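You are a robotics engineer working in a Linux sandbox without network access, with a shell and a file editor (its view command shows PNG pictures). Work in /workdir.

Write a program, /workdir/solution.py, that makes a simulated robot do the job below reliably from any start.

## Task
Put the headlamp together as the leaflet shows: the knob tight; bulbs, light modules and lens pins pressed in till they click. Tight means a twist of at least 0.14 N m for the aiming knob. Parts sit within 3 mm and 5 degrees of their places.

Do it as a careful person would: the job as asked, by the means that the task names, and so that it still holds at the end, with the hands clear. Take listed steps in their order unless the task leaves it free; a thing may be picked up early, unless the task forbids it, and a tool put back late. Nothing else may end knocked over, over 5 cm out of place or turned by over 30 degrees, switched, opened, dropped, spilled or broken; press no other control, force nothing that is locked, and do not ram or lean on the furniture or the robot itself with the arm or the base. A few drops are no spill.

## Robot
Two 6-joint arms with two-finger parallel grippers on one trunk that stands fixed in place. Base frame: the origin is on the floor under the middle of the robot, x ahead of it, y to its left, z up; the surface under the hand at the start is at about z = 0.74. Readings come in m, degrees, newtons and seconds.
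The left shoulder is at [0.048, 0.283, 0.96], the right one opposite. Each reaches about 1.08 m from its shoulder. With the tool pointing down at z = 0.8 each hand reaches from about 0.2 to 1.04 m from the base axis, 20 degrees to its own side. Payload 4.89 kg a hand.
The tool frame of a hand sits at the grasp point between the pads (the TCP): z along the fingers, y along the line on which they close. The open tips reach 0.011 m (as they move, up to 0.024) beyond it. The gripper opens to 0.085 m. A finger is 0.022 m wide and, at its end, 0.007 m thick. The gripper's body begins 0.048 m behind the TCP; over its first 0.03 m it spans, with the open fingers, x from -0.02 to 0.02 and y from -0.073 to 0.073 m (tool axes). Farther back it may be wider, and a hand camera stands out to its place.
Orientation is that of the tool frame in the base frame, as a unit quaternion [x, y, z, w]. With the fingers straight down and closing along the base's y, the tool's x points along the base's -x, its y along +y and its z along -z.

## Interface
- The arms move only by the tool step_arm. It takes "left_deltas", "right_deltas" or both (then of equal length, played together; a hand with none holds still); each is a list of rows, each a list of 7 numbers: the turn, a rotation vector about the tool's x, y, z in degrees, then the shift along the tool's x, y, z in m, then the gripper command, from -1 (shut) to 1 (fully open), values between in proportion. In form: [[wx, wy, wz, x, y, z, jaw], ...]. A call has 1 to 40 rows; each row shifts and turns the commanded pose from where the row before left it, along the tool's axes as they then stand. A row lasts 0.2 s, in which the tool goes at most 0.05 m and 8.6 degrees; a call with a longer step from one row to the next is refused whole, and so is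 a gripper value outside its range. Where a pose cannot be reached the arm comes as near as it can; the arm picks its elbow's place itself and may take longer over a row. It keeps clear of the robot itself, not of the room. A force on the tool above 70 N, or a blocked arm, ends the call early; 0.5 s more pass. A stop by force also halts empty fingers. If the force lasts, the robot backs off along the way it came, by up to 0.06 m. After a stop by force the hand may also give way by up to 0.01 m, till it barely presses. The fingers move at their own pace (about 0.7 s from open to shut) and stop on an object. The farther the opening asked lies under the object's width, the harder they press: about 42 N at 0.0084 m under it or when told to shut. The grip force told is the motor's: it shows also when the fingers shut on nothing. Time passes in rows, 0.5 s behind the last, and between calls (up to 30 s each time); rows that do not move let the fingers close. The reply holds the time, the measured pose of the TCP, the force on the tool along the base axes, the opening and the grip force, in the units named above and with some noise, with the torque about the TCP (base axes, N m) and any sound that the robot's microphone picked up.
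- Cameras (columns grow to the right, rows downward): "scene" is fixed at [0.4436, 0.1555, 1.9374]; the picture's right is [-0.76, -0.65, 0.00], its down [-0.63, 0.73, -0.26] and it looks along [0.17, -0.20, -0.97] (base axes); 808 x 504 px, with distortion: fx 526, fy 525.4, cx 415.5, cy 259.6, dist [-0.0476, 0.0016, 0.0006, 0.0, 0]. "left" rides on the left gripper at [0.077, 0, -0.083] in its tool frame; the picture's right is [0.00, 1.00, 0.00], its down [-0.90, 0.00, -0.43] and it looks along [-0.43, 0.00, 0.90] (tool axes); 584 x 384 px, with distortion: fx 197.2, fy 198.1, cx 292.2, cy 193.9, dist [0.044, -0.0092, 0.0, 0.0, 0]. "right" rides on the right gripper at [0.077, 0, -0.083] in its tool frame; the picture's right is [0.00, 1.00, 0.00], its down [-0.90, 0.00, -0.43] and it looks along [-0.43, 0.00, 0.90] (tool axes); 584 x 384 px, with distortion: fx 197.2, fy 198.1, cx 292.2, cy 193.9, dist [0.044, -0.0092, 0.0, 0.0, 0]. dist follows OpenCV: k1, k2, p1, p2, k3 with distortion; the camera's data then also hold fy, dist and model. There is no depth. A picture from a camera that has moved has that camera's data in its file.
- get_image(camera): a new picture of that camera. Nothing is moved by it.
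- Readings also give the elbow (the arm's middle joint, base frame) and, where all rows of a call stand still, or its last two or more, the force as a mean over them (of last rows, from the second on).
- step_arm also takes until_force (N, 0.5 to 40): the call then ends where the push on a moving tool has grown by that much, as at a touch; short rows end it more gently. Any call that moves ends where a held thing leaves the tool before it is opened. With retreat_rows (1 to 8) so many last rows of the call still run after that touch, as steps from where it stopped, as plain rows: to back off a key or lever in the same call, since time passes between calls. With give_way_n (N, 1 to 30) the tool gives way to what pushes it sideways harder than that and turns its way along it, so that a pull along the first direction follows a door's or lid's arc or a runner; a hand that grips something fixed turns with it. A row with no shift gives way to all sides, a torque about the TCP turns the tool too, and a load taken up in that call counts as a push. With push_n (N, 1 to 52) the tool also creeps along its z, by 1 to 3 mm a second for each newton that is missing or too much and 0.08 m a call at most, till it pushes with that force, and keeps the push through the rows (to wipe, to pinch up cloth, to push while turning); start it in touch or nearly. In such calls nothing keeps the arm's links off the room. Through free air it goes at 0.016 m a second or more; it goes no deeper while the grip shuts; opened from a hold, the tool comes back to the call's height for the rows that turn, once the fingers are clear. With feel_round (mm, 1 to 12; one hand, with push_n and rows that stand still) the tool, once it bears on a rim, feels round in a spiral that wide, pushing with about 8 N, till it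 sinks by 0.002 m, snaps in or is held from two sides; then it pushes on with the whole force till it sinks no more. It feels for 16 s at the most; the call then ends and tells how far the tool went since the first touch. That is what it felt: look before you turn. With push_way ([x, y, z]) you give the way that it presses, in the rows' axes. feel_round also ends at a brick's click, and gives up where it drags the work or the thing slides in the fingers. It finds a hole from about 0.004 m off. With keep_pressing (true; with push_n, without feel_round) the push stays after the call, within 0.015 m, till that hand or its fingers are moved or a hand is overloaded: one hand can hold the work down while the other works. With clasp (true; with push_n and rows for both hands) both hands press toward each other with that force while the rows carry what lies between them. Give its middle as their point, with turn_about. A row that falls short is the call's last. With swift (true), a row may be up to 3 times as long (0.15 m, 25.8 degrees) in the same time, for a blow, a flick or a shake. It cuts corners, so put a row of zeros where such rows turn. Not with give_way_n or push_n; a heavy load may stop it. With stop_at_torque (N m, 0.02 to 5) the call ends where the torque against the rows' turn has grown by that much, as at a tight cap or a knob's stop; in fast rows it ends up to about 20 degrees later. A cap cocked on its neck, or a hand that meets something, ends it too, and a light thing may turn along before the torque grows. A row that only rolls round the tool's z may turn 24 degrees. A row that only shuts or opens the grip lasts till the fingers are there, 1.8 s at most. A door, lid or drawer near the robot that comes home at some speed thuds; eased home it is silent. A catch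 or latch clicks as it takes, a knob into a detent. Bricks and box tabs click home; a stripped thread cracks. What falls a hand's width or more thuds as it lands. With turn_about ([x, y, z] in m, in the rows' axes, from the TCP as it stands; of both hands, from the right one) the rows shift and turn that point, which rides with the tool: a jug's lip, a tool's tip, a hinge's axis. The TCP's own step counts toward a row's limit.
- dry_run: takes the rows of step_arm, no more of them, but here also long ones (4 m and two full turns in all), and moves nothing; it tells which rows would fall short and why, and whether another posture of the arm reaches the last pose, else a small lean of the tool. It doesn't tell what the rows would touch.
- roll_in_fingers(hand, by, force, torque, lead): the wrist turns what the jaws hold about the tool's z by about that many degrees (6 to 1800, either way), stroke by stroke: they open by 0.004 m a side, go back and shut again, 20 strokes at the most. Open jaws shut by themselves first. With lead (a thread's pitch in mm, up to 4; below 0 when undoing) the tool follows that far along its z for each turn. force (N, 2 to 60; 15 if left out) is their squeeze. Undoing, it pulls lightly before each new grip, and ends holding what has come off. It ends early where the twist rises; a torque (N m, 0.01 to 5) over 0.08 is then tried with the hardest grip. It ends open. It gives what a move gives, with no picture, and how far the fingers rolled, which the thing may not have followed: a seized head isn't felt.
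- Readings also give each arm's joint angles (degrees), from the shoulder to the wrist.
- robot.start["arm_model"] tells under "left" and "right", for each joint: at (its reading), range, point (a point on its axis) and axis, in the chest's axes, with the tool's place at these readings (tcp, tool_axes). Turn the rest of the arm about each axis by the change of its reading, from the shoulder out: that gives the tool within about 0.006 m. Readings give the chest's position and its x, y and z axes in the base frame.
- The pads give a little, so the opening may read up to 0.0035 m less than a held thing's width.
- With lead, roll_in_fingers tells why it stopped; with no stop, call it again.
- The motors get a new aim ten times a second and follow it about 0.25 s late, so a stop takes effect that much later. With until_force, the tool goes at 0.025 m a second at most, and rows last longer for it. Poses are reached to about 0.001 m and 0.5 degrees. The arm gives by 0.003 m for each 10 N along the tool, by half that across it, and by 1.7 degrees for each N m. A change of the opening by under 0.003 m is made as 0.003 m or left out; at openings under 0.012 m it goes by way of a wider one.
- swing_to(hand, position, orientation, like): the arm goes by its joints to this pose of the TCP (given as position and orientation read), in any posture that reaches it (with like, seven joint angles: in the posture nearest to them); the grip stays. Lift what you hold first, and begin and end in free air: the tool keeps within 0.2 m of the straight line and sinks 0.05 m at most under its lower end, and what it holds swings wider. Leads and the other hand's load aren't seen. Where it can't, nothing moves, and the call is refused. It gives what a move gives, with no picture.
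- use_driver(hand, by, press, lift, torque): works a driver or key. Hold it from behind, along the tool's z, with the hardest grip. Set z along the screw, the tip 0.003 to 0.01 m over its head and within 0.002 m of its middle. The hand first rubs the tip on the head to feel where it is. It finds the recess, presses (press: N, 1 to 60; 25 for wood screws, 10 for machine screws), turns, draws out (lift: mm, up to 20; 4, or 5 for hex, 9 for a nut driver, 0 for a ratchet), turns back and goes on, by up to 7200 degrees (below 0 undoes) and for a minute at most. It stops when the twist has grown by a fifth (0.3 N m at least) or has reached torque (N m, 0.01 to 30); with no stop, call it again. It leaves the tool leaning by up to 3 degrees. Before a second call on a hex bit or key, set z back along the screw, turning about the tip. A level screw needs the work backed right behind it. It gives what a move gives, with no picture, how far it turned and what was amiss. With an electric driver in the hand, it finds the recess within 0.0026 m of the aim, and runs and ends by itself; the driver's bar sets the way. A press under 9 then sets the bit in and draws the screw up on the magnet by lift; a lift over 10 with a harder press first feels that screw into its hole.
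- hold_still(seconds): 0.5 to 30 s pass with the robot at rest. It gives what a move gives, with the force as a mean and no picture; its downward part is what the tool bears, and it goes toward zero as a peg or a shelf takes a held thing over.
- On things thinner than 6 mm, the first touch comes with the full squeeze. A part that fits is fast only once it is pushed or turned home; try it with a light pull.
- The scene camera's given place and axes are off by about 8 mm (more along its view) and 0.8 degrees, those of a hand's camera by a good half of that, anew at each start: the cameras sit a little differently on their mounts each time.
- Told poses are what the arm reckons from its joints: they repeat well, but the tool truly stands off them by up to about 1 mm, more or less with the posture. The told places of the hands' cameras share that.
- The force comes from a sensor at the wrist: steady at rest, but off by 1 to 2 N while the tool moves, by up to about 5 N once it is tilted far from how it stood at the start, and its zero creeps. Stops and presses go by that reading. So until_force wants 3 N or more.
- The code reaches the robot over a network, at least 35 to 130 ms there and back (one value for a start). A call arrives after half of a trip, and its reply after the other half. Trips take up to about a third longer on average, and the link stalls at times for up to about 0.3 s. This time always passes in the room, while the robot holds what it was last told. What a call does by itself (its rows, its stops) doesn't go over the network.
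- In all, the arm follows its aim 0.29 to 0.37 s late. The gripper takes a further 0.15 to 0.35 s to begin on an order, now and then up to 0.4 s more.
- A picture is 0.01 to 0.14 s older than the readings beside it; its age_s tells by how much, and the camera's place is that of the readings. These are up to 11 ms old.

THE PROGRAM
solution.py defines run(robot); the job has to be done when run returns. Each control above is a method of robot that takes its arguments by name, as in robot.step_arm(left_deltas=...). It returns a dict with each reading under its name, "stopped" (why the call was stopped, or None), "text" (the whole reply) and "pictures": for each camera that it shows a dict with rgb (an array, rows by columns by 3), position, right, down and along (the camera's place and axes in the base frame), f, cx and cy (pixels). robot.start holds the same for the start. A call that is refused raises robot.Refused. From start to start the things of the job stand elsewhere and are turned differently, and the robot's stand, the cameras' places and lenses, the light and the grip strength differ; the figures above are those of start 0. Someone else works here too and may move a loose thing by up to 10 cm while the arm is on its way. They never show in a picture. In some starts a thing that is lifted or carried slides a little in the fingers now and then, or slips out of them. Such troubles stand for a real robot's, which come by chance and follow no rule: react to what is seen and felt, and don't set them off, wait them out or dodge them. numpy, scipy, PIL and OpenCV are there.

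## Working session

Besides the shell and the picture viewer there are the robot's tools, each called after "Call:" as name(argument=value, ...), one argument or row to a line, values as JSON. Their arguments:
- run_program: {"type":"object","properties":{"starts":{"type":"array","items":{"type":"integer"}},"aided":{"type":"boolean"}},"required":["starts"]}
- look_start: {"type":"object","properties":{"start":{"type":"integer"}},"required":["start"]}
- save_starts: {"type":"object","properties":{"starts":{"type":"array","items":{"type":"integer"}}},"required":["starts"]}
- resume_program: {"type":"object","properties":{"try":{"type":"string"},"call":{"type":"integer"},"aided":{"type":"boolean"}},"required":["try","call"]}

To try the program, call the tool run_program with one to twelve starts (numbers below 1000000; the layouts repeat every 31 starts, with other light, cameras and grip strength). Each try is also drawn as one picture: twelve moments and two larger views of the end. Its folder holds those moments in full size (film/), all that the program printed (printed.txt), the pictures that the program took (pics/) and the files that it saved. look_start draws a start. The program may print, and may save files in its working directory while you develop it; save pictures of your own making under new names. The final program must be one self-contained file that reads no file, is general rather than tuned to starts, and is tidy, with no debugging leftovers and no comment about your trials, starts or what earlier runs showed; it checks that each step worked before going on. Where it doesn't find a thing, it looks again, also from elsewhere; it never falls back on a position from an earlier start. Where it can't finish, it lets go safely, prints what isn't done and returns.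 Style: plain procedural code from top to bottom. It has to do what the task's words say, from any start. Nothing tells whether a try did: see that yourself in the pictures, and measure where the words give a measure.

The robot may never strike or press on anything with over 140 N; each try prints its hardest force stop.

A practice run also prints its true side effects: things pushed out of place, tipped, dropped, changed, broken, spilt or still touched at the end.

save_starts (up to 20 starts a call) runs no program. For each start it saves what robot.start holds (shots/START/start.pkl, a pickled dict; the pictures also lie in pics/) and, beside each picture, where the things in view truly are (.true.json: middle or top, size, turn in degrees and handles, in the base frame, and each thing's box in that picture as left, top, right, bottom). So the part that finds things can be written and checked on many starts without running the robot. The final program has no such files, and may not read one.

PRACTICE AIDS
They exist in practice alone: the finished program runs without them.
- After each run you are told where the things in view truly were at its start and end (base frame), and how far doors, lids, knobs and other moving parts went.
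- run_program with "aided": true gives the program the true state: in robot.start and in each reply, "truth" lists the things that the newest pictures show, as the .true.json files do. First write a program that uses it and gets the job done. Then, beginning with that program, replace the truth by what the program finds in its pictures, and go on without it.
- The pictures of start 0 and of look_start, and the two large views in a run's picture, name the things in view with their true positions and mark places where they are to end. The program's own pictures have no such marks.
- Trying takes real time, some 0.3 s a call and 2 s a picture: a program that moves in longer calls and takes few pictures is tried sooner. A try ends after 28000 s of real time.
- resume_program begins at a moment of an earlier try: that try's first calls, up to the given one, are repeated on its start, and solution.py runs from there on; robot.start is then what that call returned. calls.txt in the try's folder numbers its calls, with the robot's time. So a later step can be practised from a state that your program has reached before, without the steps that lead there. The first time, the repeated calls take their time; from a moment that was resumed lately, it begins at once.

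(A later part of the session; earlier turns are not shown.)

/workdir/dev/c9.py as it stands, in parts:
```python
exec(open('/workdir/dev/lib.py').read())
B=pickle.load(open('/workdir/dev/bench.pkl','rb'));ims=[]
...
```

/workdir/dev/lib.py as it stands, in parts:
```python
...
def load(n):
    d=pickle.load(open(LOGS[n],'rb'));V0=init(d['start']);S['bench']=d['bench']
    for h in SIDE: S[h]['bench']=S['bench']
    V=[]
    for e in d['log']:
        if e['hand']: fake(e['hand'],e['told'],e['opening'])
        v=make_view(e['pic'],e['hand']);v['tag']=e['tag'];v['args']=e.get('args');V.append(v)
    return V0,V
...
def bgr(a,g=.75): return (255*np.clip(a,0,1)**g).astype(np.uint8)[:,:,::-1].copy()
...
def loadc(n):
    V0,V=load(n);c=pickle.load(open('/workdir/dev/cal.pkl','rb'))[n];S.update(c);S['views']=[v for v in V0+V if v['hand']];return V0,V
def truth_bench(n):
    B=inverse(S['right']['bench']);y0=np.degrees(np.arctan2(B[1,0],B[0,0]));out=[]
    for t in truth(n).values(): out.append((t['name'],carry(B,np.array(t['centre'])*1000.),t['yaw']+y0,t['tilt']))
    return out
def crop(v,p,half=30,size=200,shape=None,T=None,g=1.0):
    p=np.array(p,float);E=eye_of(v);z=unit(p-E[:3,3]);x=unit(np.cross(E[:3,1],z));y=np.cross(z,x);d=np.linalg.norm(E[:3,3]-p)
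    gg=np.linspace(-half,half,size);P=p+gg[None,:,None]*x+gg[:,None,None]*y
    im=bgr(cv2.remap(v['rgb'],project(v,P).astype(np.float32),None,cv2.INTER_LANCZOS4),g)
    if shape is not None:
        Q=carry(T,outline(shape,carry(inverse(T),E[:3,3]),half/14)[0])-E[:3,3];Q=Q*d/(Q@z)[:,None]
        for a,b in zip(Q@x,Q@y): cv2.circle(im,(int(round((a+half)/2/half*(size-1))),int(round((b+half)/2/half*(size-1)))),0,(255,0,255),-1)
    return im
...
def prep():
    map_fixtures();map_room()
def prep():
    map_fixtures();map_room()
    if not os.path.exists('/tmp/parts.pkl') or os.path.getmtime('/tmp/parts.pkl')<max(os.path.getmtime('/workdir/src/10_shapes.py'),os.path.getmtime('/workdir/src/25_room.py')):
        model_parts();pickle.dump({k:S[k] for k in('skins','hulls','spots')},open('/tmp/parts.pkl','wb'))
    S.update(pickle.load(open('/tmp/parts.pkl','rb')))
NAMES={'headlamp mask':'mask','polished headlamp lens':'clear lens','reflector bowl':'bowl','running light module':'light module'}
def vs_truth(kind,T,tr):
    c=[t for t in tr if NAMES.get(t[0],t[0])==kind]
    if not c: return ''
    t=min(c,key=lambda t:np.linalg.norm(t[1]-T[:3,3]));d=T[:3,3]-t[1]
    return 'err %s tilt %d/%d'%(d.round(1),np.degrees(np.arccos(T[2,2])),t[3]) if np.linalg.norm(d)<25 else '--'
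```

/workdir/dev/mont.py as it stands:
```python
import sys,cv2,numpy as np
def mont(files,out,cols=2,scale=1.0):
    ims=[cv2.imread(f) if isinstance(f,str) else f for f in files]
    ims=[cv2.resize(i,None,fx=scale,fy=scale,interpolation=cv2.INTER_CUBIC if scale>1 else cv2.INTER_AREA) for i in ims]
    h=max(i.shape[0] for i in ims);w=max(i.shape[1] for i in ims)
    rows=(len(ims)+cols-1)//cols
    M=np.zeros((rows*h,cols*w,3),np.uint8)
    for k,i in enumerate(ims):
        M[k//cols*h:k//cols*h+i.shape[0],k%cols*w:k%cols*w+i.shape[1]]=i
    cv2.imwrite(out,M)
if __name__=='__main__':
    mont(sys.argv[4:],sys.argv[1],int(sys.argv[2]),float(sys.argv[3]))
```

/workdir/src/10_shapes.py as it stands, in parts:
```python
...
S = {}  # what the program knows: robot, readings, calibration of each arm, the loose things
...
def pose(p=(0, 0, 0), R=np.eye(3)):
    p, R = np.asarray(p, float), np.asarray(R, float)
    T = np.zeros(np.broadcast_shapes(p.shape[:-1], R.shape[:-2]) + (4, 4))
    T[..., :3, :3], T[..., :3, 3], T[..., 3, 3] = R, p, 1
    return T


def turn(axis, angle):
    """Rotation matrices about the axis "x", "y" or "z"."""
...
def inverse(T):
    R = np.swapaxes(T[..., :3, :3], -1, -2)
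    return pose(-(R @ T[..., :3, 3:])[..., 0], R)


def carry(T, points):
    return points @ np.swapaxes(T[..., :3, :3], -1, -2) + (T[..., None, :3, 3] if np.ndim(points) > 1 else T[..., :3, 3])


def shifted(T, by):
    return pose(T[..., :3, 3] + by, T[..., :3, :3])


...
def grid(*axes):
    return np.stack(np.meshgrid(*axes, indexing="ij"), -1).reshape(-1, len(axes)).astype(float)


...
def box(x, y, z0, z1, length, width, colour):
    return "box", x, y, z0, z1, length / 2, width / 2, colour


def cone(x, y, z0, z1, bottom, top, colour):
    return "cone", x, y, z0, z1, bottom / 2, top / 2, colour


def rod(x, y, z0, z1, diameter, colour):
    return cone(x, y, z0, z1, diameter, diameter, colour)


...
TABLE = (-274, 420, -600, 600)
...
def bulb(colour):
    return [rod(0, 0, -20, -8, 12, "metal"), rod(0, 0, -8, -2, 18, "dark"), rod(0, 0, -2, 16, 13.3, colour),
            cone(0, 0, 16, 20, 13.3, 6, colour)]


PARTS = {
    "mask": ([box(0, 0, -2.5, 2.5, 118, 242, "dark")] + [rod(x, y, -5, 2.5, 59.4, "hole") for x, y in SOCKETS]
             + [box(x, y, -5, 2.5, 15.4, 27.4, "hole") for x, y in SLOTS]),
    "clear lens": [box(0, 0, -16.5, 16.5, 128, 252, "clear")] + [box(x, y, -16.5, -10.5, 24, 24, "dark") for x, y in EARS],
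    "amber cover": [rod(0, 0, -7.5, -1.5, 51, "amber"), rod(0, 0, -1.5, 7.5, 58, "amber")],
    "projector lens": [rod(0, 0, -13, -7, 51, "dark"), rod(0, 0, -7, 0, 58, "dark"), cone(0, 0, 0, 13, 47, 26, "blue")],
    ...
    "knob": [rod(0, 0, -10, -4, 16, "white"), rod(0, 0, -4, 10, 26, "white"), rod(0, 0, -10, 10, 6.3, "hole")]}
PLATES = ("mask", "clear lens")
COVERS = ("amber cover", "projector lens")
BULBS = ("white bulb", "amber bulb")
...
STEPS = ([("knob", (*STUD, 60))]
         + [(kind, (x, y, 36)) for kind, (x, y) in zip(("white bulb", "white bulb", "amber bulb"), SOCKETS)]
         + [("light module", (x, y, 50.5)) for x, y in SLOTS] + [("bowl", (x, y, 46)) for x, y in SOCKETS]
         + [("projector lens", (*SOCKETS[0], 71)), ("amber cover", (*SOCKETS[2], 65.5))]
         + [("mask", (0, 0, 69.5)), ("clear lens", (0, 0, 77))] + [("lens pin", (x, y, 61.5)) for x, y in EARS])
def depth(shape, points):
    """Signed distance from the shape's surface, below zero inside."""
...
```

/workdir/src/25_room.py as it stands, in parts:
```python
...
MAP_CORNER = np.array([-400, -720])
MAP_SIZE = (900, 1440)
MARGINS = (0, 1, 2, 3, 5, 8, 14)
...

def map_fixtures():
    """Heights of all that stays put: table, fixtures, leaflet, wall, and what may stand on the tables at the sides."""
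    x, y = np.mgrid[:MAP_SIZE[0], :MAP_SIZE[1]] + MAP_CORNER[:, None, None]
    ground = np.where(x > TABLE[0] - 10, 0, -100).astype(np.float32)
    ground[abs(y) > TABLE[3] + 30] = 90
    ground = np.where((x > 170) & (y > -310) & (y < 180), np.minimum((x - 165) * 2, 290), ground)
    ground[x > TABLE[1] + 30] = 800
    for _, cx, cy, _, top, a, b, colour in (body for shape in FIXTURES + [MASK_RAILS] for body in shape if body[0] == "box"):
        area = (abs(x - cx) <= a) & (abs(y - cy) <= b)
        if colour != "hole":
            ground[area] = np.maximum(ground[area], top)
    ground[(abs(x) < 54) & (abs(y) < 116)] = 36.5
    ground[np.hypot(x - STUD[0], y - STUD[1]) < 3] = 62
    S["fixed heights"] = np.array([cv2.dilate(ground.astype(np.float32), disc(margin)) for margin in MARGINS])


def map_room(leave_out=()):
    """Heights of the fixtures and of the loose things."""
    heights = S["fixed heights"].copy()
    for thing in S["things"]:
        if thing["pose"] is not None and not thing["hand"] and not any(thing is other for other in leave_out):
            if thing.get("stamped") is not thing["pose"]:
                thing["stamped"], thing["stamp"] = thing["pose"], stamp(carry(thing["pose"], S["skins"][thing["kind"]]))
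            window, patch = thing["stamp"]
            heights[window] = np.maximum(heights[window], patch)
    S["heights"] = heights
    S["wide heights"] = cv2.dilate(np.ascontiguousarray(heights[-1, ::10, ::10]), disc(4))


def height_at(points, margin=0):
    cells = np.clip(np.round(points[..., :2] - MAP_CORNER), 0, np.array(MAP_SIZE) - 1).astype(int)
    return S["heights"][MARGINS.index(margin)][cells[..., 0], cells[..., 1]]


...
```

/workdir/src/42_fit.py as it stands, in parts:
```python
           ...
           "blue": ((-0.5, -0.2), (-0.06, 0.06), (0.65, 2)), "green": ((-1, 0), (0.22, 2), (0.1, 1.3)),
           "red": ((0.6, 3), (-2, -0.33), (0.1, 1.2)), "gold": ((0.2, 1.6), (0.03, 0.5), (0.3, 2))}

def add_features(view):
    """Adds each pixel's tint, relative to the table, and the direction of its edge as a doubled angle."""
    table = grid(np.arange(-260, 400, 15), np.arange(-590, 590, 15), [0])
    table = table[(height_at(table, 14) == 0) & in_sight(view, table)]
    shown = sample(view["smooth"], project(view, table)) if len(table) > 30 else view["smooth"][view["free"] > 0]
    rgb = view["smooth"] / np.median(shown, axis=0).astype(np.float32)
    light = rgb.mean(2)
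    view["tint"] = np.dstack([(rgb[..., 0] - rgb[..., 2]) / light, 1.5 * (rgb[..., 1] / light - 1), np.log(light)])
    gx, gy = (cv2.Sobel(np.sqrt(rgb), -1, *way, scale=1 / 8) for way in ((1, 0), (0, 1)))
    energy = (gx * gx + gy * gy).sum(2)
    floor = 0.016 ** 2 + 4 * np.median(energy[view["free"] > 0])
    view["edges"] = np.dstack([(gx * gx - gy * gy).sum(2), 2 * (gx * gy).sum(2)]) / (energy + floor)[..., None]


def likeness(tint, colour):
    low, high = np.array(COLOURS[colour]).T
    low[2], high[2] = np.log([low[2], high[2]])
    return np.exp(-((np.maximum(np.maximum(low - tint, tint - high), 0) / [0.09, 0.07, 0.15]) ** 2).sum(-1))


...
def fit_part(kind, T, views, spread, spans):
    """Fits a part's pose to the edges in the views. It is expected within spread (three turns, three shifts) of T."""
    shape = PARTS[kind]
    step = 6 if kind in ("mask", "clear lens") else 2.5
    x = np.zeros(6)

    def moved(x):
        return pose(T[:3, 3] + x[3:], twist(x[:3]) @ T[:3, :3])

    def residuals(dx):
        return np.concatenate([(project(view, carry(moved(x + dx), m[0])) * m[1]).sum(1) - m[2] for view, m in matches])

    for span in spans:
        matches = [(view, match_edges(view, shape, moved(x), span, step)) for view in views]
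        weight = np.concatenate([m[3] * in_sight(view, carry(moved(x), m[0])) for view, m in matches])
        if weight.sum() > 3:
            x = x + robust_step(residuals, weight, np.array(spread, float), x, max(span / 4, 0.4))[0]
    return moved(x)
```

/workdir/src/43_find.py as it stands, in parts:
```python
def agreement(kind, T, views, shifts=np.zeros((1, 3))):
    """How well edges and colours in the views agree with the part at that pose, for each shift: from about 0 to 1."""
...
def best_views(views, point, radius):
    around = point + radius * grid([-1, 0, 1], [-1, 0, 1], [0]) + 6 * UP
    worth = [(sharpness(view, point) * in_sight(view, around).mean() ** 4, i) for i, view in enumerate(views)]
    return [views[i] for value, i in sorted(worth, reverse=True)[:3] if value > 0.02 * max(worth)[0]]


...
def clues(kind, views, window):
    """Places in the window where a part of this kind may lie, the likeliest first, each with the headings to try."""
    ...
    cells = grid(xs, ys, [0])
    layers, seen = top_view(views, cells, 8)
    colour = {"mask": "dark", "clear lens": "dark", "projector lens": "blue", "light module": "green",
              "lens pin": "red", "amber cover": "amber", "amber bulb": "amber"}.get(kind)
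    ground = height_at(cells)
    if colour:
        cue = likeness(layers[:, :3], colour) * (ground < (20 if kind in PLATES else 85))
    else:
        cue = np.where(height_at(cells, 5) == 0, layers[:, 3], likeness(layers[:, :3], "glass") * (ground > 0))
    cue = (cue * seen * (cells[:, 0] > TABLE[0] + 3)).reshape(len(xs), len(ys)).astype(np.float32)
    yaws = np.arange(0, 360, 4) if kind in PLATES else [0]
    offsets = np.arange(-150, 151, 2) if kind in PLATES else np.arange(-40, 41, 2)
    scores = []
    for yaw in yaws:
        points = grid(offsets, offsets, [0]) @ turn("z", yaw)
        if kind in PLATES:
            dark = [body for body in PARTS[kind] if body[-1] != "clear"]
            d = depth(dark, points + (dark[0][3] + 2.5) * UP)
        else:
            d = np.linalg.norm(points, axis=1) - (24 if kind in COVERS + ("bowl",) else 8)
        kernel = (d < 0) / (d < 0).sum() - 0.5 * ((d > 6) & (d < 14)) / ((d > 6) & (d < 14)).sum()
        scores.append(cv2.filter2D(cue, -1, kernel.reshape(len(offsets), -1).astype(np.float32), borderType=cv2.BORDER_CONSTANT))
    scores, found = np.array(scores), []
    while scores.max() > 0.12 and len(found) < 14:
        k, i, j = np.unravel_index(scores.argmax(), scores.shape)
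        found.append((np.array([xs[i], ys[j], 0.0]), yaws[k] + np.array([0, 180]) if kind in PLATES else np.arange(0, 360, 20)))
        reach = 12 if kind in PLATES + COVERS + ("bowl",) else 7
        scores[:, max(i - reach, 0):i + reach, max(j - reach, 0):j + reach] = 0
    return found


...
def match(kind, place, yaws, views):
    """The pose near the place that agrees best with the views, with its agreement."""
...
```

View /workdir/view/a.png

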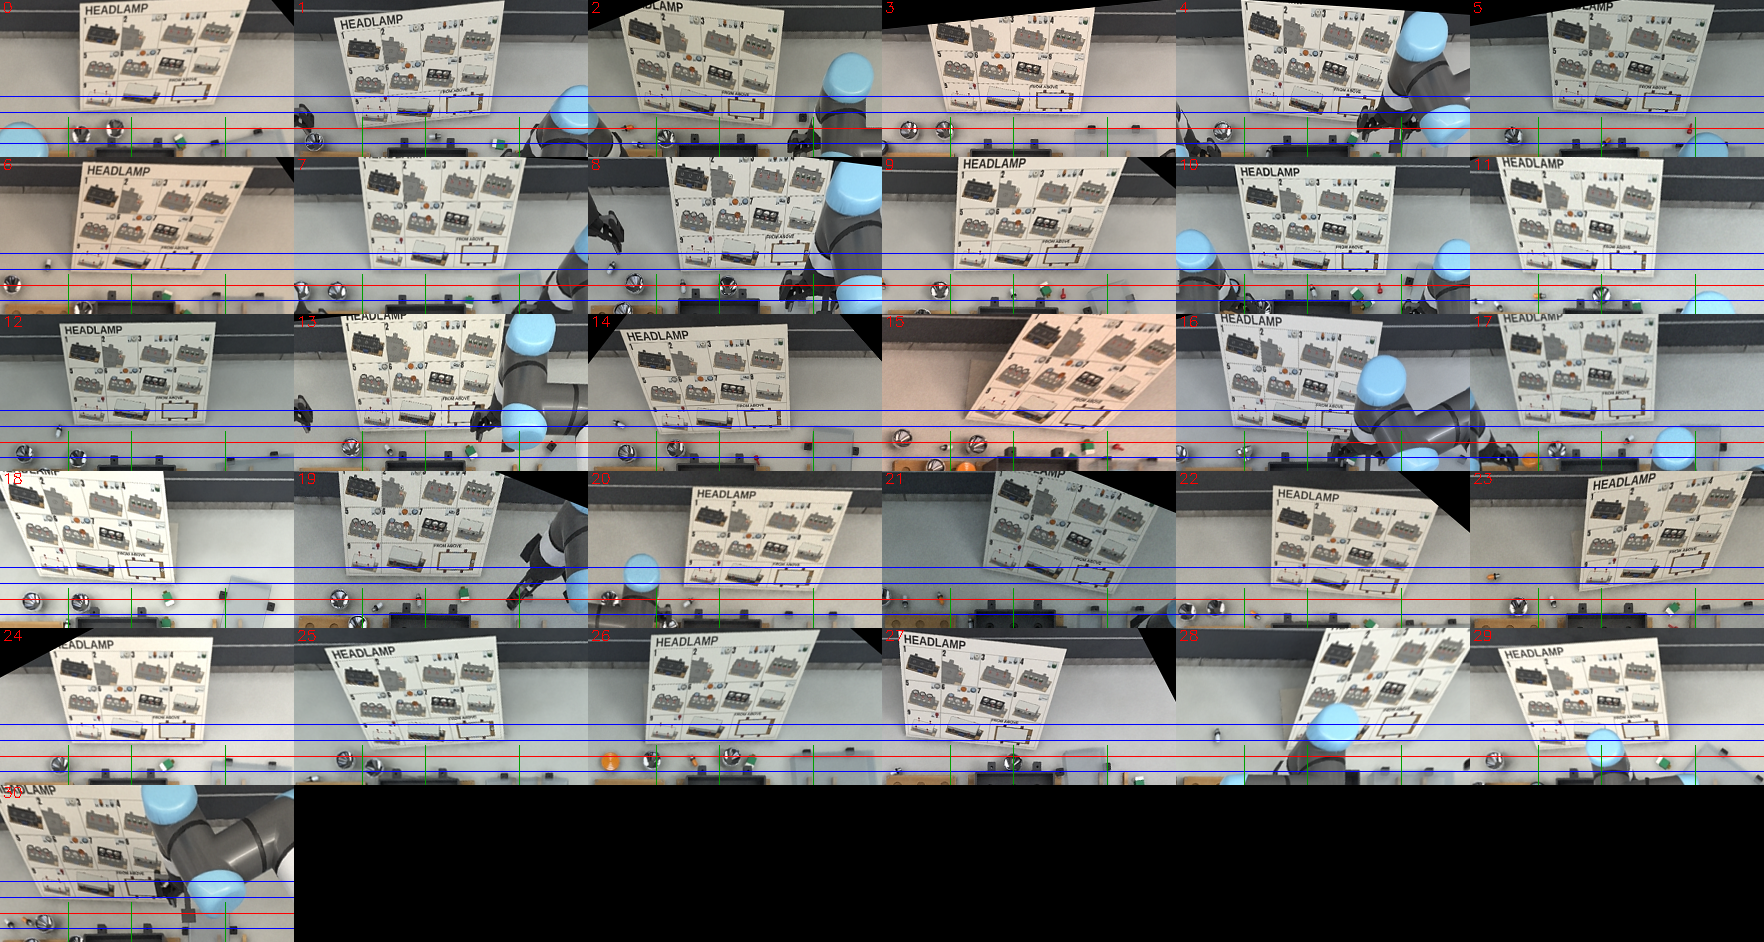

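```bash
cd /workdir && python3 - <<'P'
s=open('src/10_shapes.py').read()
s=s.replace('''PARTS = {
''','''PARTS = {
    "leaflet": [box(0, 0, -1, 1, 302, 416, "paper")],
''')
s=s.replace('''PLATES = ("mask", "clear lens")''','''PLATES = ("leaflet", "mask", "clear lens")''')
open('src/10_shapes.py','w').write(s)
s=open('src/42_fit.py').read()
s=s.replace('''(0.3, 2))}''','''(0.3, 2)),
           "paper": ((-0.1, 0.2), (-0.05, 0.05), (1.05, 4))}''')
s=s.replace('''    view["edges"] = np.dstack([(gx * gx - gy * gy).sum(2), 2 * (gx * gy).sum(2)]) / (energy + floor)[..., None]''',
'''    view["edges"] = np.dstack([(gx * gx - gy * gy).sum(2), 2 * (gx * gy).sum(2)]) * (view["free"] / (energy + floor))[..., None]''')
s=s.replace('''step = 6 if kind in ("mask", "clear lens") else 2.5''','''step = 6 if kind in PLATES else 2.5''')
open('src/42_fit.py','w').write(s)
s=open('src/25_room.py').read()
s=s.replace('''def map_fixtures():
    """Heights of all that stays put: table, fixtures, leaflet, wall, and what may stand on the tables at the sides."""''','''def map_fixtures(leaflet_known):
    """Heights of the table, the fixtures, the wall, what may stand at the sides, and wherever the leaflet may lean."""''')
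s=s.replace('''    ground = np.where((x > 170) & (y > -310) & (y < 180), np.minimum((x - 165) * 2, 290), ground)
''','''    if not leaflet_known:
        ground = np.where((x > 150) & (abs(y) < 480), np.minimum((x - 150) * 2, 290), ground)
''')
s=s.replace('''    """Heights of the fixtures and of the loose things."""
    heights = S["fixed heights"].copy()
''','''    """Heights of the fixtures and of the loose things, and the ground that things cover on which no other can lie."""
    heights, S["taken"] = S["fixed heights"].copy(), np.zeros(MAP_SIZE, bool)
''')
s=s.replace('''            heights[window] = np.maximum(heights[window], patch)
''','''            heights[window] = np.maximum(heights[window], patch)
            if thing["kind"] not in ("mask", "clear lens"):
                S["taken"][window[1:]] |= patch[MARGINS.index(5)] > -100
''')
s=s.replace('''def height_at(points, margin=0):
    cells = np.clip(np.round(points[..., :2] - MAP_CORNER), 0, np.array(MAP_SIZE) - 1).astype(int)
    return S["heights"][MARGINS.index(margin)][cells[..., 0], cells[..., 1]]
''','''def read_map(layer, points):
    cells = np.clip(np.round(points[..., :2] - MAP_CORNER), 0, np.array(MAP_SIZE) - 1).astype(int)
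    return layer[cells[..., 0], cells[..., 1]]


def height_at(points, margin=0):
    return read_map(S["heights"][MARGINS.index(margin)], points)
''')
open('src/25_room.py','w').write(s)
s=open('src/43_find.py').read()
s=s.replace('''(cue * seen * (cells[:, 0] > TABLE[0] + 3))''','''(cue * seen * (cells[:, 0] > TABLE[0] + 3) * ~read_map(S["taken"], cells))''')
s+='''def find_leaflet(views):
    """The pose of the leaflet, which leans back behind the housing, with its agreement."""
    shifts = grid(np.arange(-60, 61, 4), np.arange(-260, 261, 8), [0])
    guesses = []
    for yaw in np.arange(-18, 19, 2):
        T = pose([270, -40, 135], turn("z", yaw) @ turn("y", -62.5))
        scores = agreement("leaflet", T, views, shifts)
        guesses.append((scores.max(), shifted(T, shifts[scores.argmax()])))
    T = fit_part("leaflet", max(guesses, key=lambda guess: guess[0])[1], views, [0.5, 1, 3, 6, 6, 2], (6, 4, 3, 2))
    return agreement("leaflet", T, views)[0], T


def overlaps(kind, T):
    """Whether a part at that pose would run into a part that is known."""
    core = carry(T, S["hulls"][kind] * 0.8)
    return any((depth(PARTS[thing["kind"]], carry(inverse(thing["pose"]), core)) < -1).mean() > 0.04
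               for thing in S["things"] if thing["pose"] is not None and not thing["hand"])


def search(kind, views, window):
    """Looks in the views for the parts of this kind whose place is not known."""
    missing = [thing for thing in S["things"] if thing["kind"] == kind and thing["pose"] is None and not thing["hand"]]
    map_room()
    fits = []
    for place, yaws in clues(kind, views, window) if missing else ():
        if sum(score > 0.5 for score, _ in fits) < len(missing) + (kind not in PLATES + COVERS):
            fits.append(match(kind, place, yaws, views))
    for score, T in sorted(fits, key=lambda fit: -fit[0]):
        if missing and score > LIKELY and not overlaps(kind, T):
            missing.pop().update(pose=T, last=T[:3, 3], score=score)


'''
s='''LIKELY = 0.27  # the least agreement with which a part counts as seen


'''+s
open('src/43_find.py','w').write(s)
s=open('dev/lib.py').read()
s=s.replace("map_fixtures();map_room()","map_fixtures(True);map_room()")
open('dev/lib.py','w').write(s)
P
cat > dev/c8.py <<'P'
exec(open('/workdir/dev/lib.py').read())
for n in map(int,sys.argv[1:]):
    V0,V=loadc(n);prep();tr=truth_bench(n);t=time.time()
    for v in S['views']: add_features(v)
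    sc,T=find_leaflet([v for v in S['views'] if v.get('tag')!='survey' or v['args'][0][0]<0]);print(n,'leaflet %.2f'%sc,carry(T,np.array([[-151.,208,0],[-151,-208,0]])).round().tolist(),'tilt %.1f'%np.degrees(np.arccos(T[2,2])),'%.1fs'%(time.time()-t))
    S['things']=[dict(kind='leaflet',pose=T,hand=None)]+[dict(kind=k,pose=None,hand=None) for k,_ in STEPS]
    for kind in list(PARTS)[1:]:
        search(kind,S['views'],(-290,300,-600,600));out=[]
        for th in S['things']:
            if th['kind']!=kind: continue
            if th['pose'] is None: out.append('MISSING');continue
            T=th['pose'];c=[t for t in tr if NAMES.get(t[0],t[0])==kind];e=min([(np.linalg.norm(t[1]-T[:3,3]),t[3]) for t in c]+[(99,0)]);tl=np.degrees(np.arccos(T[2,2]))
            out.append('%.2f'%th['score']+('' if e[0]<1.6 and abs(tl-e[1])<6 else ' e%.1f t%d/%d'%(e[0],tl,e[1]) if e[0]<25 else ' t%d'%tl if kind in('knob','lens pin') else ' BAD%s'%T[:3,3].round()))
        print('  %s: %s'%(kind.split()[-1] if 'lens' not in kind else kind.split()[0],', '.join(out)),end=';')
    print(' %.0fs'%(time.time()-t))
    pickle.dump([{k:v for k,v in th.items() if 'stamp' not in k} for th in S['things']],open(f'/tmp/things{n}.pkl','wb'))
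P
(python3 dev/c8.py 0 2 3 4 9 10 > /tmp/o1 2>&1 &) ; python3 dev/c8.py 12 16 19 22 28 30 > /tmp/o2 2>&1; sleep 5; cat /tmp/o1 /tmp/o2
```

```text
0 leaflet 0.26 [[202.0, 160.0, -0.0], [215.0, -255.0, 7.0]] tilt 60.4 1.9s
  mask: 0.83;  clear: 0.58;  cover: 0.83 e1.8 t5/0;  projector: 0.87;  bowl: MISSING, MISSING, MISSING;  module: 0.64, 0.65, 0.67, 0.70;  lens: 0.55 t88, 0.59 t85, 0.64, 0.65;  bulb: 0.36;  bulb: MISSING, 0.38;  knob: MISSING; 39s
2 leaflet 0.33 [[188.0, 231.0, 4.0], [143.0, -182.0, 5.0]] tilt 61.0 1.8s
  mask: 0.80;  clear: 0.53;  cover: 0.69;  projector: 0.76;  bowl: MISSING, MISSING, 0.48;  module: MISSING, 0.61, 0.65, 0.69;  lens: 0.56 t85, 0.57 t88, 0.57, 0.59 e1.7 t88/90;  bulb: MISSING;  bulb: MISSING, MISSING;  knob: 0.84 t1; 43s
3 leaflet 0.31 [[198.0, 205.0, 6.0], [194.0, -211.0, 3.0]] tilt 60.1 2.1s
  mask: 0.84;  clear: 0.64;  cover: 0.83 e2.1 t6/0;  projector: 0.55;  bowl: MISSING, MISSING, 0.29 BAD[ -74. -455.   14.];  module: MISSING, 0.50 e1.6 t90/90, 0.60, 0.62;  lens: 0.46, 0.56 t91, 0.59 t83, 0.65;  bulb: 0.35;  bulb: MISSING, MISSING;  knob: MISSING; 47s
4 leaflet 0.43 [[205.0, 187.0, 4.0], [157.0, -226.0, 5.0]] tilt 60.2 2.5s
  mask: 0.57;  clear: 0.50;  cover: 0.68;  projector: 0.69 e1.7 t5/7;  bowl: MISSING, MISSING, 0.47 e2.4 t3/0;  module: 0.54, 0.54, 0.60, 0.63;  lens: 0.54, 0.55 t86, 0.58, 0.62 t91;  bulb: 0.38 e2.0 t93/96;  bulb: MISSING, 0.45;  knob: 0.83 t0; 36s
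9 leaflet 0.21 [[194.0, 193.0, 5.0], [216.0, -222.0, 3.0]] tilt 60.2 1.1s
  mask: 0.69;  clear: 0.60;  cover: 0.73 e2.3 t3/0;  projector: 0.73;  bowl: MISSING, MISSING, 0.67;  module: 0.52, 0.60, 0.60, 0.64;  lens: 0.49, 0.54 t85, 0.54 t90, 0.63;  bulb: 0.31;  bulb: MISSING, MISSING;  knob: MISSING; 36s
10 leaflet 0.40 [[169.0, 190.0, 5.0], [166.0, -226.0, 7.0]] tilt 61.0 2.2s
  mask: 0.73;  clear: 0.54;  cover: 0.83 e2.4 t2/0;  projector: 0.85;  bowl: MISSING, 0.28 e14.0 t60/0, 0.30 BAD[ -36. -311.   69.];  module: 0.49 e3.4 t94/104, 0.57, 0.57, 0.60;  lens: 0.56 t91, 0.57 t90, 0.59, 0.65;  bulb: 0.38;  bulb: MISSING, MISSING;  knob: 0.78 t1; 47s
12 leaflet 0.24 [[215.0, 198.0, 5.0], [218.0, -218.0, 5.0]] tilt 60.5 1.8s
  mask: 0.72;  clear: 0.59;  cover: 0.69;  projector: 0.71;  bowl: 0.35 BAD[  -8. -297.   67.], 0.50 BAD[  -7. -333.   68.], 0.50 BAD[  -8. -339.   68.];  module: 0.50, 0.59, 0.63, 0.68;  lens: 0.34 e13.6 t174/8, 0.42 t91, 0.55, 0.62 t90;  bulb: 0.36;  bulb: MISSING, 0.41;  knob: MISSING; 41s
16 leaflet 0.28 [[198.0, 195.0, 5.0], [163.0, -220.0, 5.0]] tilt 61.6 2.6s
  mask: 0.65;  clear: 0.58;  cover: 0.74 e1.7 t5/0;  projector: 0.71;  bowl: MISSING, MISSING, MISSING;  module: 0.54 e1.7 t92/90, 0.61, 0.69, 0.70;  lens: 0.52, 0.54, 0.56 t91, 0.58 t91;  bulb: 0.35;  bulb: 0.38, 0.43;  knob: 0.28 t86; 47s
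19 leaflet 0.27 [[204.0, 167.0, 5.0], [212.0, -249.0, 6.0]] tilt 61.3 1.9s
  mask: 0.78;  clear: 0.49;  cover: 0.80 e2.0 t3/0;  projector: 0.76;  bowl: MISSING, MISSING, 0.34 BAD[-135. -470.   13.];  module: MISSING, 0.55, 0.65, 0.70;  lens: 0.48 t86, 0.52, 0.53, 0.54 t89;  bulb: 0.43;  bulb: MISSING, MISSING;  knob: MISSING; 38s
22 leaflet 0.37 [[193.0, 122.0, 7.0], [159.0, -293.0, 2.0]] tilt 60.5 2.1s
  mask: 0.66;  clear: 0.61;  cover: 0.66;  projector: 0.64;  bowl: MISSING, MISSING, 0.30 BAD[ -57. -339.   70.];  module: 0.61, 0.64, 0.65, 0.68;  lens: 0.55, 0.56 t88, 0.60, 0.65 t88;  bulb: 0.47;  bulb: MISSING, MISSING;  knob: 0.60 t20; 39s
28 leaflet 0.32 [[161.0, 76.0, 5.0], [195.0, -338.0, 7.0]] tilt 60.9 1.9s
  mask: 0.59;  clear: 0.50;  cover: 0.81;  projector: 0.65;  bowl: MISSING, MISSING, MISSING;  module: 0.47, 0.55, 0.60, 0.64;  lens: 0.48, 0.53 t91, 0.53 t85, 0.56;  bulb: 0.27;  bulb: MISSING, 0.31 e13.9 t104/96;  knob: 0.89 t1; 38s
30 leaflet 0.39 [[200.0, 275.0, 7.0], [185.0, -141.0, 3.0]] tilt 60.2 2.3s
  mask: 0.80;  clear: 0.56;  cover: 0.73;  projector: 0.77;  bowl: MISSING, MISSING, MISSING;  module: 0.58, 0.58, 0.61, 0.65;  lens: 0.46, 0.47 t91, 0.48, 0.62 t89;  bulb: 0.43;  bulb: MISSING, MISSING;  knob: MISSING; 46s
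```

```bash
cd /workdir && sed -i 's/T = pose(\[270, -40, 135\], turn("z", yaw) @ turn("y", -62.5))/T = pose([270, -40, 136], turn("z", yaw) @ turn("y", -60.5))/' src/43_find.py && cat > dev/c10.py <<'P'
exec(open('/workdir/dev/lib.py').read())
ims=[]
for n in (0,3,9,10,19,30,22,2):
    V0,V=loadc(n);prep();tr=truth_bench(n)
    for v in S['views']: add_features(v)
    S['things']=[t for t in pickle.load(open(f'/tmp/things{n}.pkl','rb')) if t['kind'] not in('bowl','knob')+BULBS];map_room()
    for name,p,yaw,tilt in tr:
        kind=NAMES.get(name,name)
        if kind in('bowl',)+BULBS:
            sc,T=match(kind,p*[1,1,0],np.arange(0,360,20),S['views'])
            print(n,kind,'%.2f'%sc,p.round(),vs_truth(kind,T,tr) if T is not None else None)
            if T is not None and kind!='bowl':
                for v in best_views(S['views'],p,12)[:1]:
                    im=crop(v,p,28,230,PARTS[kind],T,.8);cv2.putText(im,'%d %.2f'%(n,sc),(2,12),0,.45,(255,0,0));ims.append(im)
mont(ims,'/workdir/view/a.png',8,1)
P
python3 dev/c10.py
```

```text
0 bowl 0.52 [-27. 153.  18.] err [-0.2 -0.4 -0.4] tilt 0/0
0 bowl 0.53 [109. 160.  18.] err [-0.1 -0.4 -0.3] tilt 0/0
0 bowl 0.59 [128.  56.  18.] err [ 0.  -0.2 -0. ] tilt 0/0
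0 white bulb 0.48 [ 15. 477.   8.] err [-0.2 -0.6 -0.3] tilt 93/96
0 white bulb 0.38 [-126.  164.    8.] err [-0.4 -0.1 -0.4] tilt 92/96
0 amber bulb 0.37 [-269.  337.    8.] err [ 0.1 -0.5 -0.3] tilt 95/96
3 bowl 0.48 [129. 205.  18.] err [ 0.3 -0.2 -0.6] tilt 0/0
3 bowl 0.56 [127. 314.  18.] err [ 0.5  0.1 -0.9] tilt 0/0
3 bowl 0.58 [-88. 440.  18.] err [ 0.4 -0.1 -0.2] tilt 0/0
3 white bulb 0.44 [-191.  448.    8.] err [0.7 0.8 0.3] tilt 95/96
3 white bulb 0.46 [-179.  153.    8.] err [0.6 0.1 0.2] tilt 93/96
3 amber bulb 0.37 [-46. 157.   8.] err [-0.5  0.1  0.3] tilt 96/96
9 bowl 0.56 [122. 237.  18.] err [ 0.2 -0.1 -0.5] tilt 0/0
9 bowl 0.65 [ 30. 291.  30.] err [-0.3 -0.7 -0.4] tilt 0/0
9 bowl 0.67 [-240.  373.   18.] err [ 0.1  0.1 -0.5] tilt 0/0
9 white bulb 0.40 [-61. 366.  26.] err [ 0.2 -0.4  0.1] tilt 0/0
9 white bulb 0.57 [123.   4.   8.] err [ 0.2 -0.7 -0.2] tilt 92/96
9 amber bulb 0.42 [152. 420.   8.] err [-1.  -0.9  0.7] tilt 96/96
10 bowl 0.58 [-93. 427.  19.] err [-0.4  0.  -1.1] tilt 0/0
10 bowl 0.58 [ 45. 160.  20.] err [-0.9 -0.2 -1.2] tilt 5/6
10 bowl 0.46 [117. 398.  21.] err [-1.1  0.2 -1.3] tilt 57/57
10 white bulb 0.49 [-242.  172.    9.] err [-0.7 -0.5 -0.4] tilt 93/96
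10 white bulb 0.48 [114.  -0.   9.] err [-0.6  0.1 -0.2] tilt 93/96
10 amber bulb 0.38 [-190.  135.    9.] err [-0.  -0.3 -0.2] tilt 94/96
19 bowl 0.57 [-66. 442.  19.] err [ 0.1 -0.1 -1.4] tilt 0/0
19 bowl 0.55 [112. 274.  19.] err [-0.1  0.4 -1.1] tilt 0/0
19 bowl 0.67 [ 30. 215.  31.] err [-0.1  0.2 -1. ] tilt 0/0
19 white bulb 0.48 [102. 158.  10.] err [ 0.5 -0.4 -0.9] tilt 92/96
19 white bulb 0.44 [127.  28.   9.] err [-0.9  0.4  0.2] tilt 93/96
19 amber bulb 0.42 [-156.  438.    9.] err [ 0.2  0.4 -0.7] tilt 94/96
30 bowl 0.59 [109. 258.  18.] err [ 0.2 -0.  -0.4] tilt 0/0
30 bowl 0.65 [ 30. 290.  30.] err [-0.  -0.  -0.1] tilt 0/0
30 bowl 0.53 [ 40. 160.  19.] err [-0.2 -0.5 -1. ] tilt 5/6
30 white bulb 0.52 [121. 383.   8.] err [-0.2  0.2  0.1] tilt 94/96
30 white bulb 0.45 [-262.  288.    8.] err [-0.2 -0.6 -0.4] tilt 94/96
30 amber bulb 0.43 [127. 326.   8.] err [ 0.5  0.5 -0.7] tilt 92/96
22 bowl 0.56 [118. 295.  19.] err [-0.2 -0.3 -0.5] tilt 0/0
22 bowl 0.51 [106. 386.  19.] err [-0.1 -0.1 -0.8] tilt 0/0
22 bowl 0.53 [-59. 435.  19.] err [-0.3 -0.5 -0.2] tilt 0/0
22 white bulb 0.41 [-246.  220.    9.] err [-0.1  0.2 -0.1] tilt 94/96
22 white bulb 0.36 [-11. 164.   9.] err [ 0.   0.6 -0.1] tilt 94/96
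22 amber bulb 0.46 [103. 172.   9.] err [-0.4  0.2 -0.1] tilt 93/96
2 bowl 0.58 [-11. 451.  18.] err [-0.   0.1 -0. ] tilt 0/0
2 bowl 0.51 [-136.  427.   18.] err [ 0.3 -0.2 -0.4] tilt 0/0
2 bowl 0.50 [ 90. 163.  18.] err [-0.   0.1 -0.9] tilt 0/0
2 white bulb 0.47 [ 84. 259.   8.] err [-0.5 -0.2 -0. ] tilt 93/96
2 white bulb 0.45 [-90. 161.   8.] err [-0.2  0.1 -0. ] tilt 92/96
2 amber bulb 0.29 [135. 291.   8.] err [ 0.5 -0.5 -0.6] tilt 93/96
```

View /workdir/view/a.png

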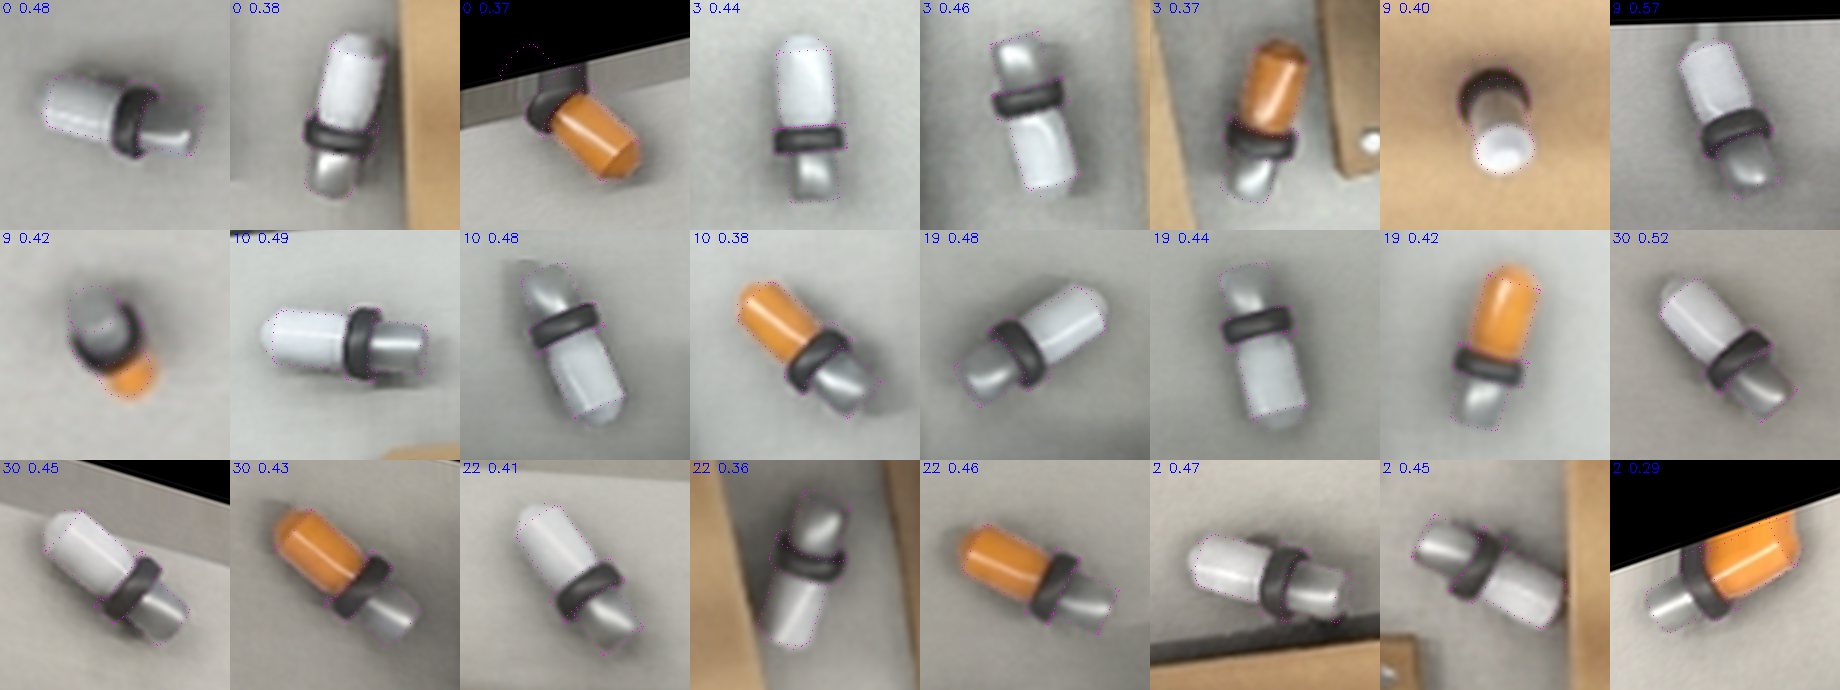

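```bash
cd /workdir && python3 - <<'P'
s=open('src/10_shapes.py').read()
s=s.replace('''rod(0, 0, -2, 16, 13.3, colour),
            cone(0, 0, 16, 20, 13.3, 6, colour)]''','''cone(0, 0, -2, 16.5, 13.4, 13.3, colour),
            rod(0, 0, 14, 19.7, 7, colour)]''')
open('src/10_shapes.py','w').write(s)
s=open('src/43_find.py').read()
s=s.replace('''likeness(layers[:, :3], "glass") * (ground > 0))''','''likeness(layers[:, :3], "glass") * (ground > 0) * (ground < 38))''')
s=s.replace("len(found) < 14","len(found) < 16")
open('src/43_find.py','w').write(s)
s=open('dev/c8.py').read()
s=s.replace("print('  %s: %s'","(kind in('bowl','knob')+BULBS or 'MISS' in str(out) or 'BAD' in str(out)) and print('  %s: %s'").replace("print(n,'leaflet %.2f'%sc,","0 and print(n,'leaflet %.2f'%sc,").replace("print(' %.0fs'%(time.time()-t))","print(' <-',n,' %.0fs'%(time.time()-t))")
open('dev/c8.py','w').write(s)
P
python3 -c "
exec(open('/workdir/dev/lib.py').read())
loadc(0);prep()"
(python3 dev/c8.py 0 2 3 4 9 10 > /tmp/o1 2>&1 &) ; python3 dev/c8.py 12 16 19 22 28 30 > /tmp/o2 2>&1; sleep 8; cat /tmp/o1 /tmp/o2
```

```text
  bowl: MISSING, 0.51, 0.59;  bulb: 0.39;  bulb: 0.43 e1.7 t100/96, 0.44;  knob: MISSING; <- 0  43s
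  bowl: 0.31 BAD[ 141. -381.   59.], 0.48, 0.58;  module: MISSING, 0.61, 0.65, 0.69;  bulb: MISSING;  bulb: 0.38, 0.48;  knob: 0.84 t1; <- 2  44s
  bowl: 0.29 BAD[ -74. -455.   14.], 0.56, 0.58;  module: MISSING, 0.50 e1.6 t90/90, 0.60, 0.62;  bulb: 0.31;  bulb: 0.27 e11.5 t81/96, 0.37 e2.1 t98/96;  knob: MISSING; <- 3  44s
  bowl: 0.56, 0.57, 0.59;  bulb: 0.37 e2.2 t94/96;  bulb: MISSING, 0.43;  knob: 0.83 t0; <- 4  45s
  bowl: MISSING, MISSING, 0.67;  bulb: MISSING;  bulb: 0.30 BAD[183. 281.   7.], 0.32 BAD[146. 417.   9.];  knob: MISSING; <- 9  46s
  bowl: 0.57, 0.57 e1.6 t4/6, 0.57 e1.7 t5/6;  bulb: 0.42;  bulb: MISSING, 0.50;  knob: 0.78 t1; <- 10  51s
  bowl: 0.29 e15.4 t59/0, 0.31 BAD[-153. -494.   19.], 0.33 e13.6 t57/0;  module: MISSING, 0.50, 0.59, 0.68;  bulb: 0.41;  bulb: MISSING, 0.43;  knob: MISSING; <- 12  49s
  bowl: MISSING, 0.34, 0.44 e1.9 t57/57;  bulb: 0.31;  bulb: 0.32 e2.3 t94/96, 0.45;  knob: 0.46 t88; <- 16  37s
  bowl: 0.34 BAD[-135. -470.   13.], 0.41 e2.2 t7/0, 0.57;  module: MISSING, 0.55, 0.65, 0.70;  bulb: 0.46;  bulb: MISSING, 0.45 BAD[201. 584.   9.];  knob: MISSING; <- 19  40s
  bowl: 0.38 e3.5 t7/0, 0.53, 0.56;  bulb: 0.40;  bulb: 0.39, 0.44;  knob: 0.60 t20; <- 22  48s
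  bowl: 0.31 e16.6 t59/6, 0.51, 0.56;  bulb: 0.28;  bulb: 0.27 BAD[ 200. -517.    9.], 0.29 e16.3 t98/96;  knob: 0.89 t1; <- 28  48s
  bowl: MISSING, MISSING, MISSING;  bulb: 0.40;  bulb: MISSING, 0.50;  knob: MISSING; <- 30  44s
```

```bash
cd /workdir && cat > dev/c11.py <<'P'
exec(open('/workdir/dev/lib.py').read())
ims=[]
import inspect
src=open('/workdir/src/43_find.py').read().replace("    yaws = np.arange(0, 360, 4) if","    S['cue']=cue;S['lay']=layers.reshape(*cue.shape,4)\n    yaws = np.arange(0, 360, 4) if");exec(src)
for a in sys.argv[1:]:
    n,kind=a.split(':');n=int(n);kind=[k for k in PARTS if kind in k][0]
    V0,V=loadc(n);prep();tr=truth_bench(n)
    for v in S['views']: add_features(v)
    order=list(PARTS);S['things']=[t for t in pickle.load(open(f'/tmp/things{n}.pkl','rb')) if order.index(t['kind'])<order.index(kind)];map_room()
    cl=clues(kind,S['views'],(-290,300,-600,600));m=S['lay'];L=np.exp(m[...,2])*.65
    col=np.dstack([L*(1+m[...,0]/2-m[...,1]/3),L*(1+m[...,1]/1.5),L*(1-m[...,0]/2-m[...,1]/3)])
    for im in (np.dstack([S['cue']]*3),col):
        im=cv2.resize(bgr(im[::-1,::-1],1),None,fx=1.5,fy=1.5)
        px=lambda p:(int((598-p[1])*.75),int((298-p[0])*.75))
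        for i,(p,_) in enumerate(cl): cv2.circle(im,px(p),2,(0,0,255),-1);cv2.putText(im,str(i),px(p),0,.45,(0,255,255))
        for t in tr:
            if NAMES.get(t[0],t[0])==kind: cv2.circle(im,px(t[1]),14,(0,255,0),1)
        ims.append(im)
mont(ims,'/workdir/view/a.png',2,1)
P
python3 dev/c11.py 30:bowl 3:knob 19:module
```

```text
(no output)
```

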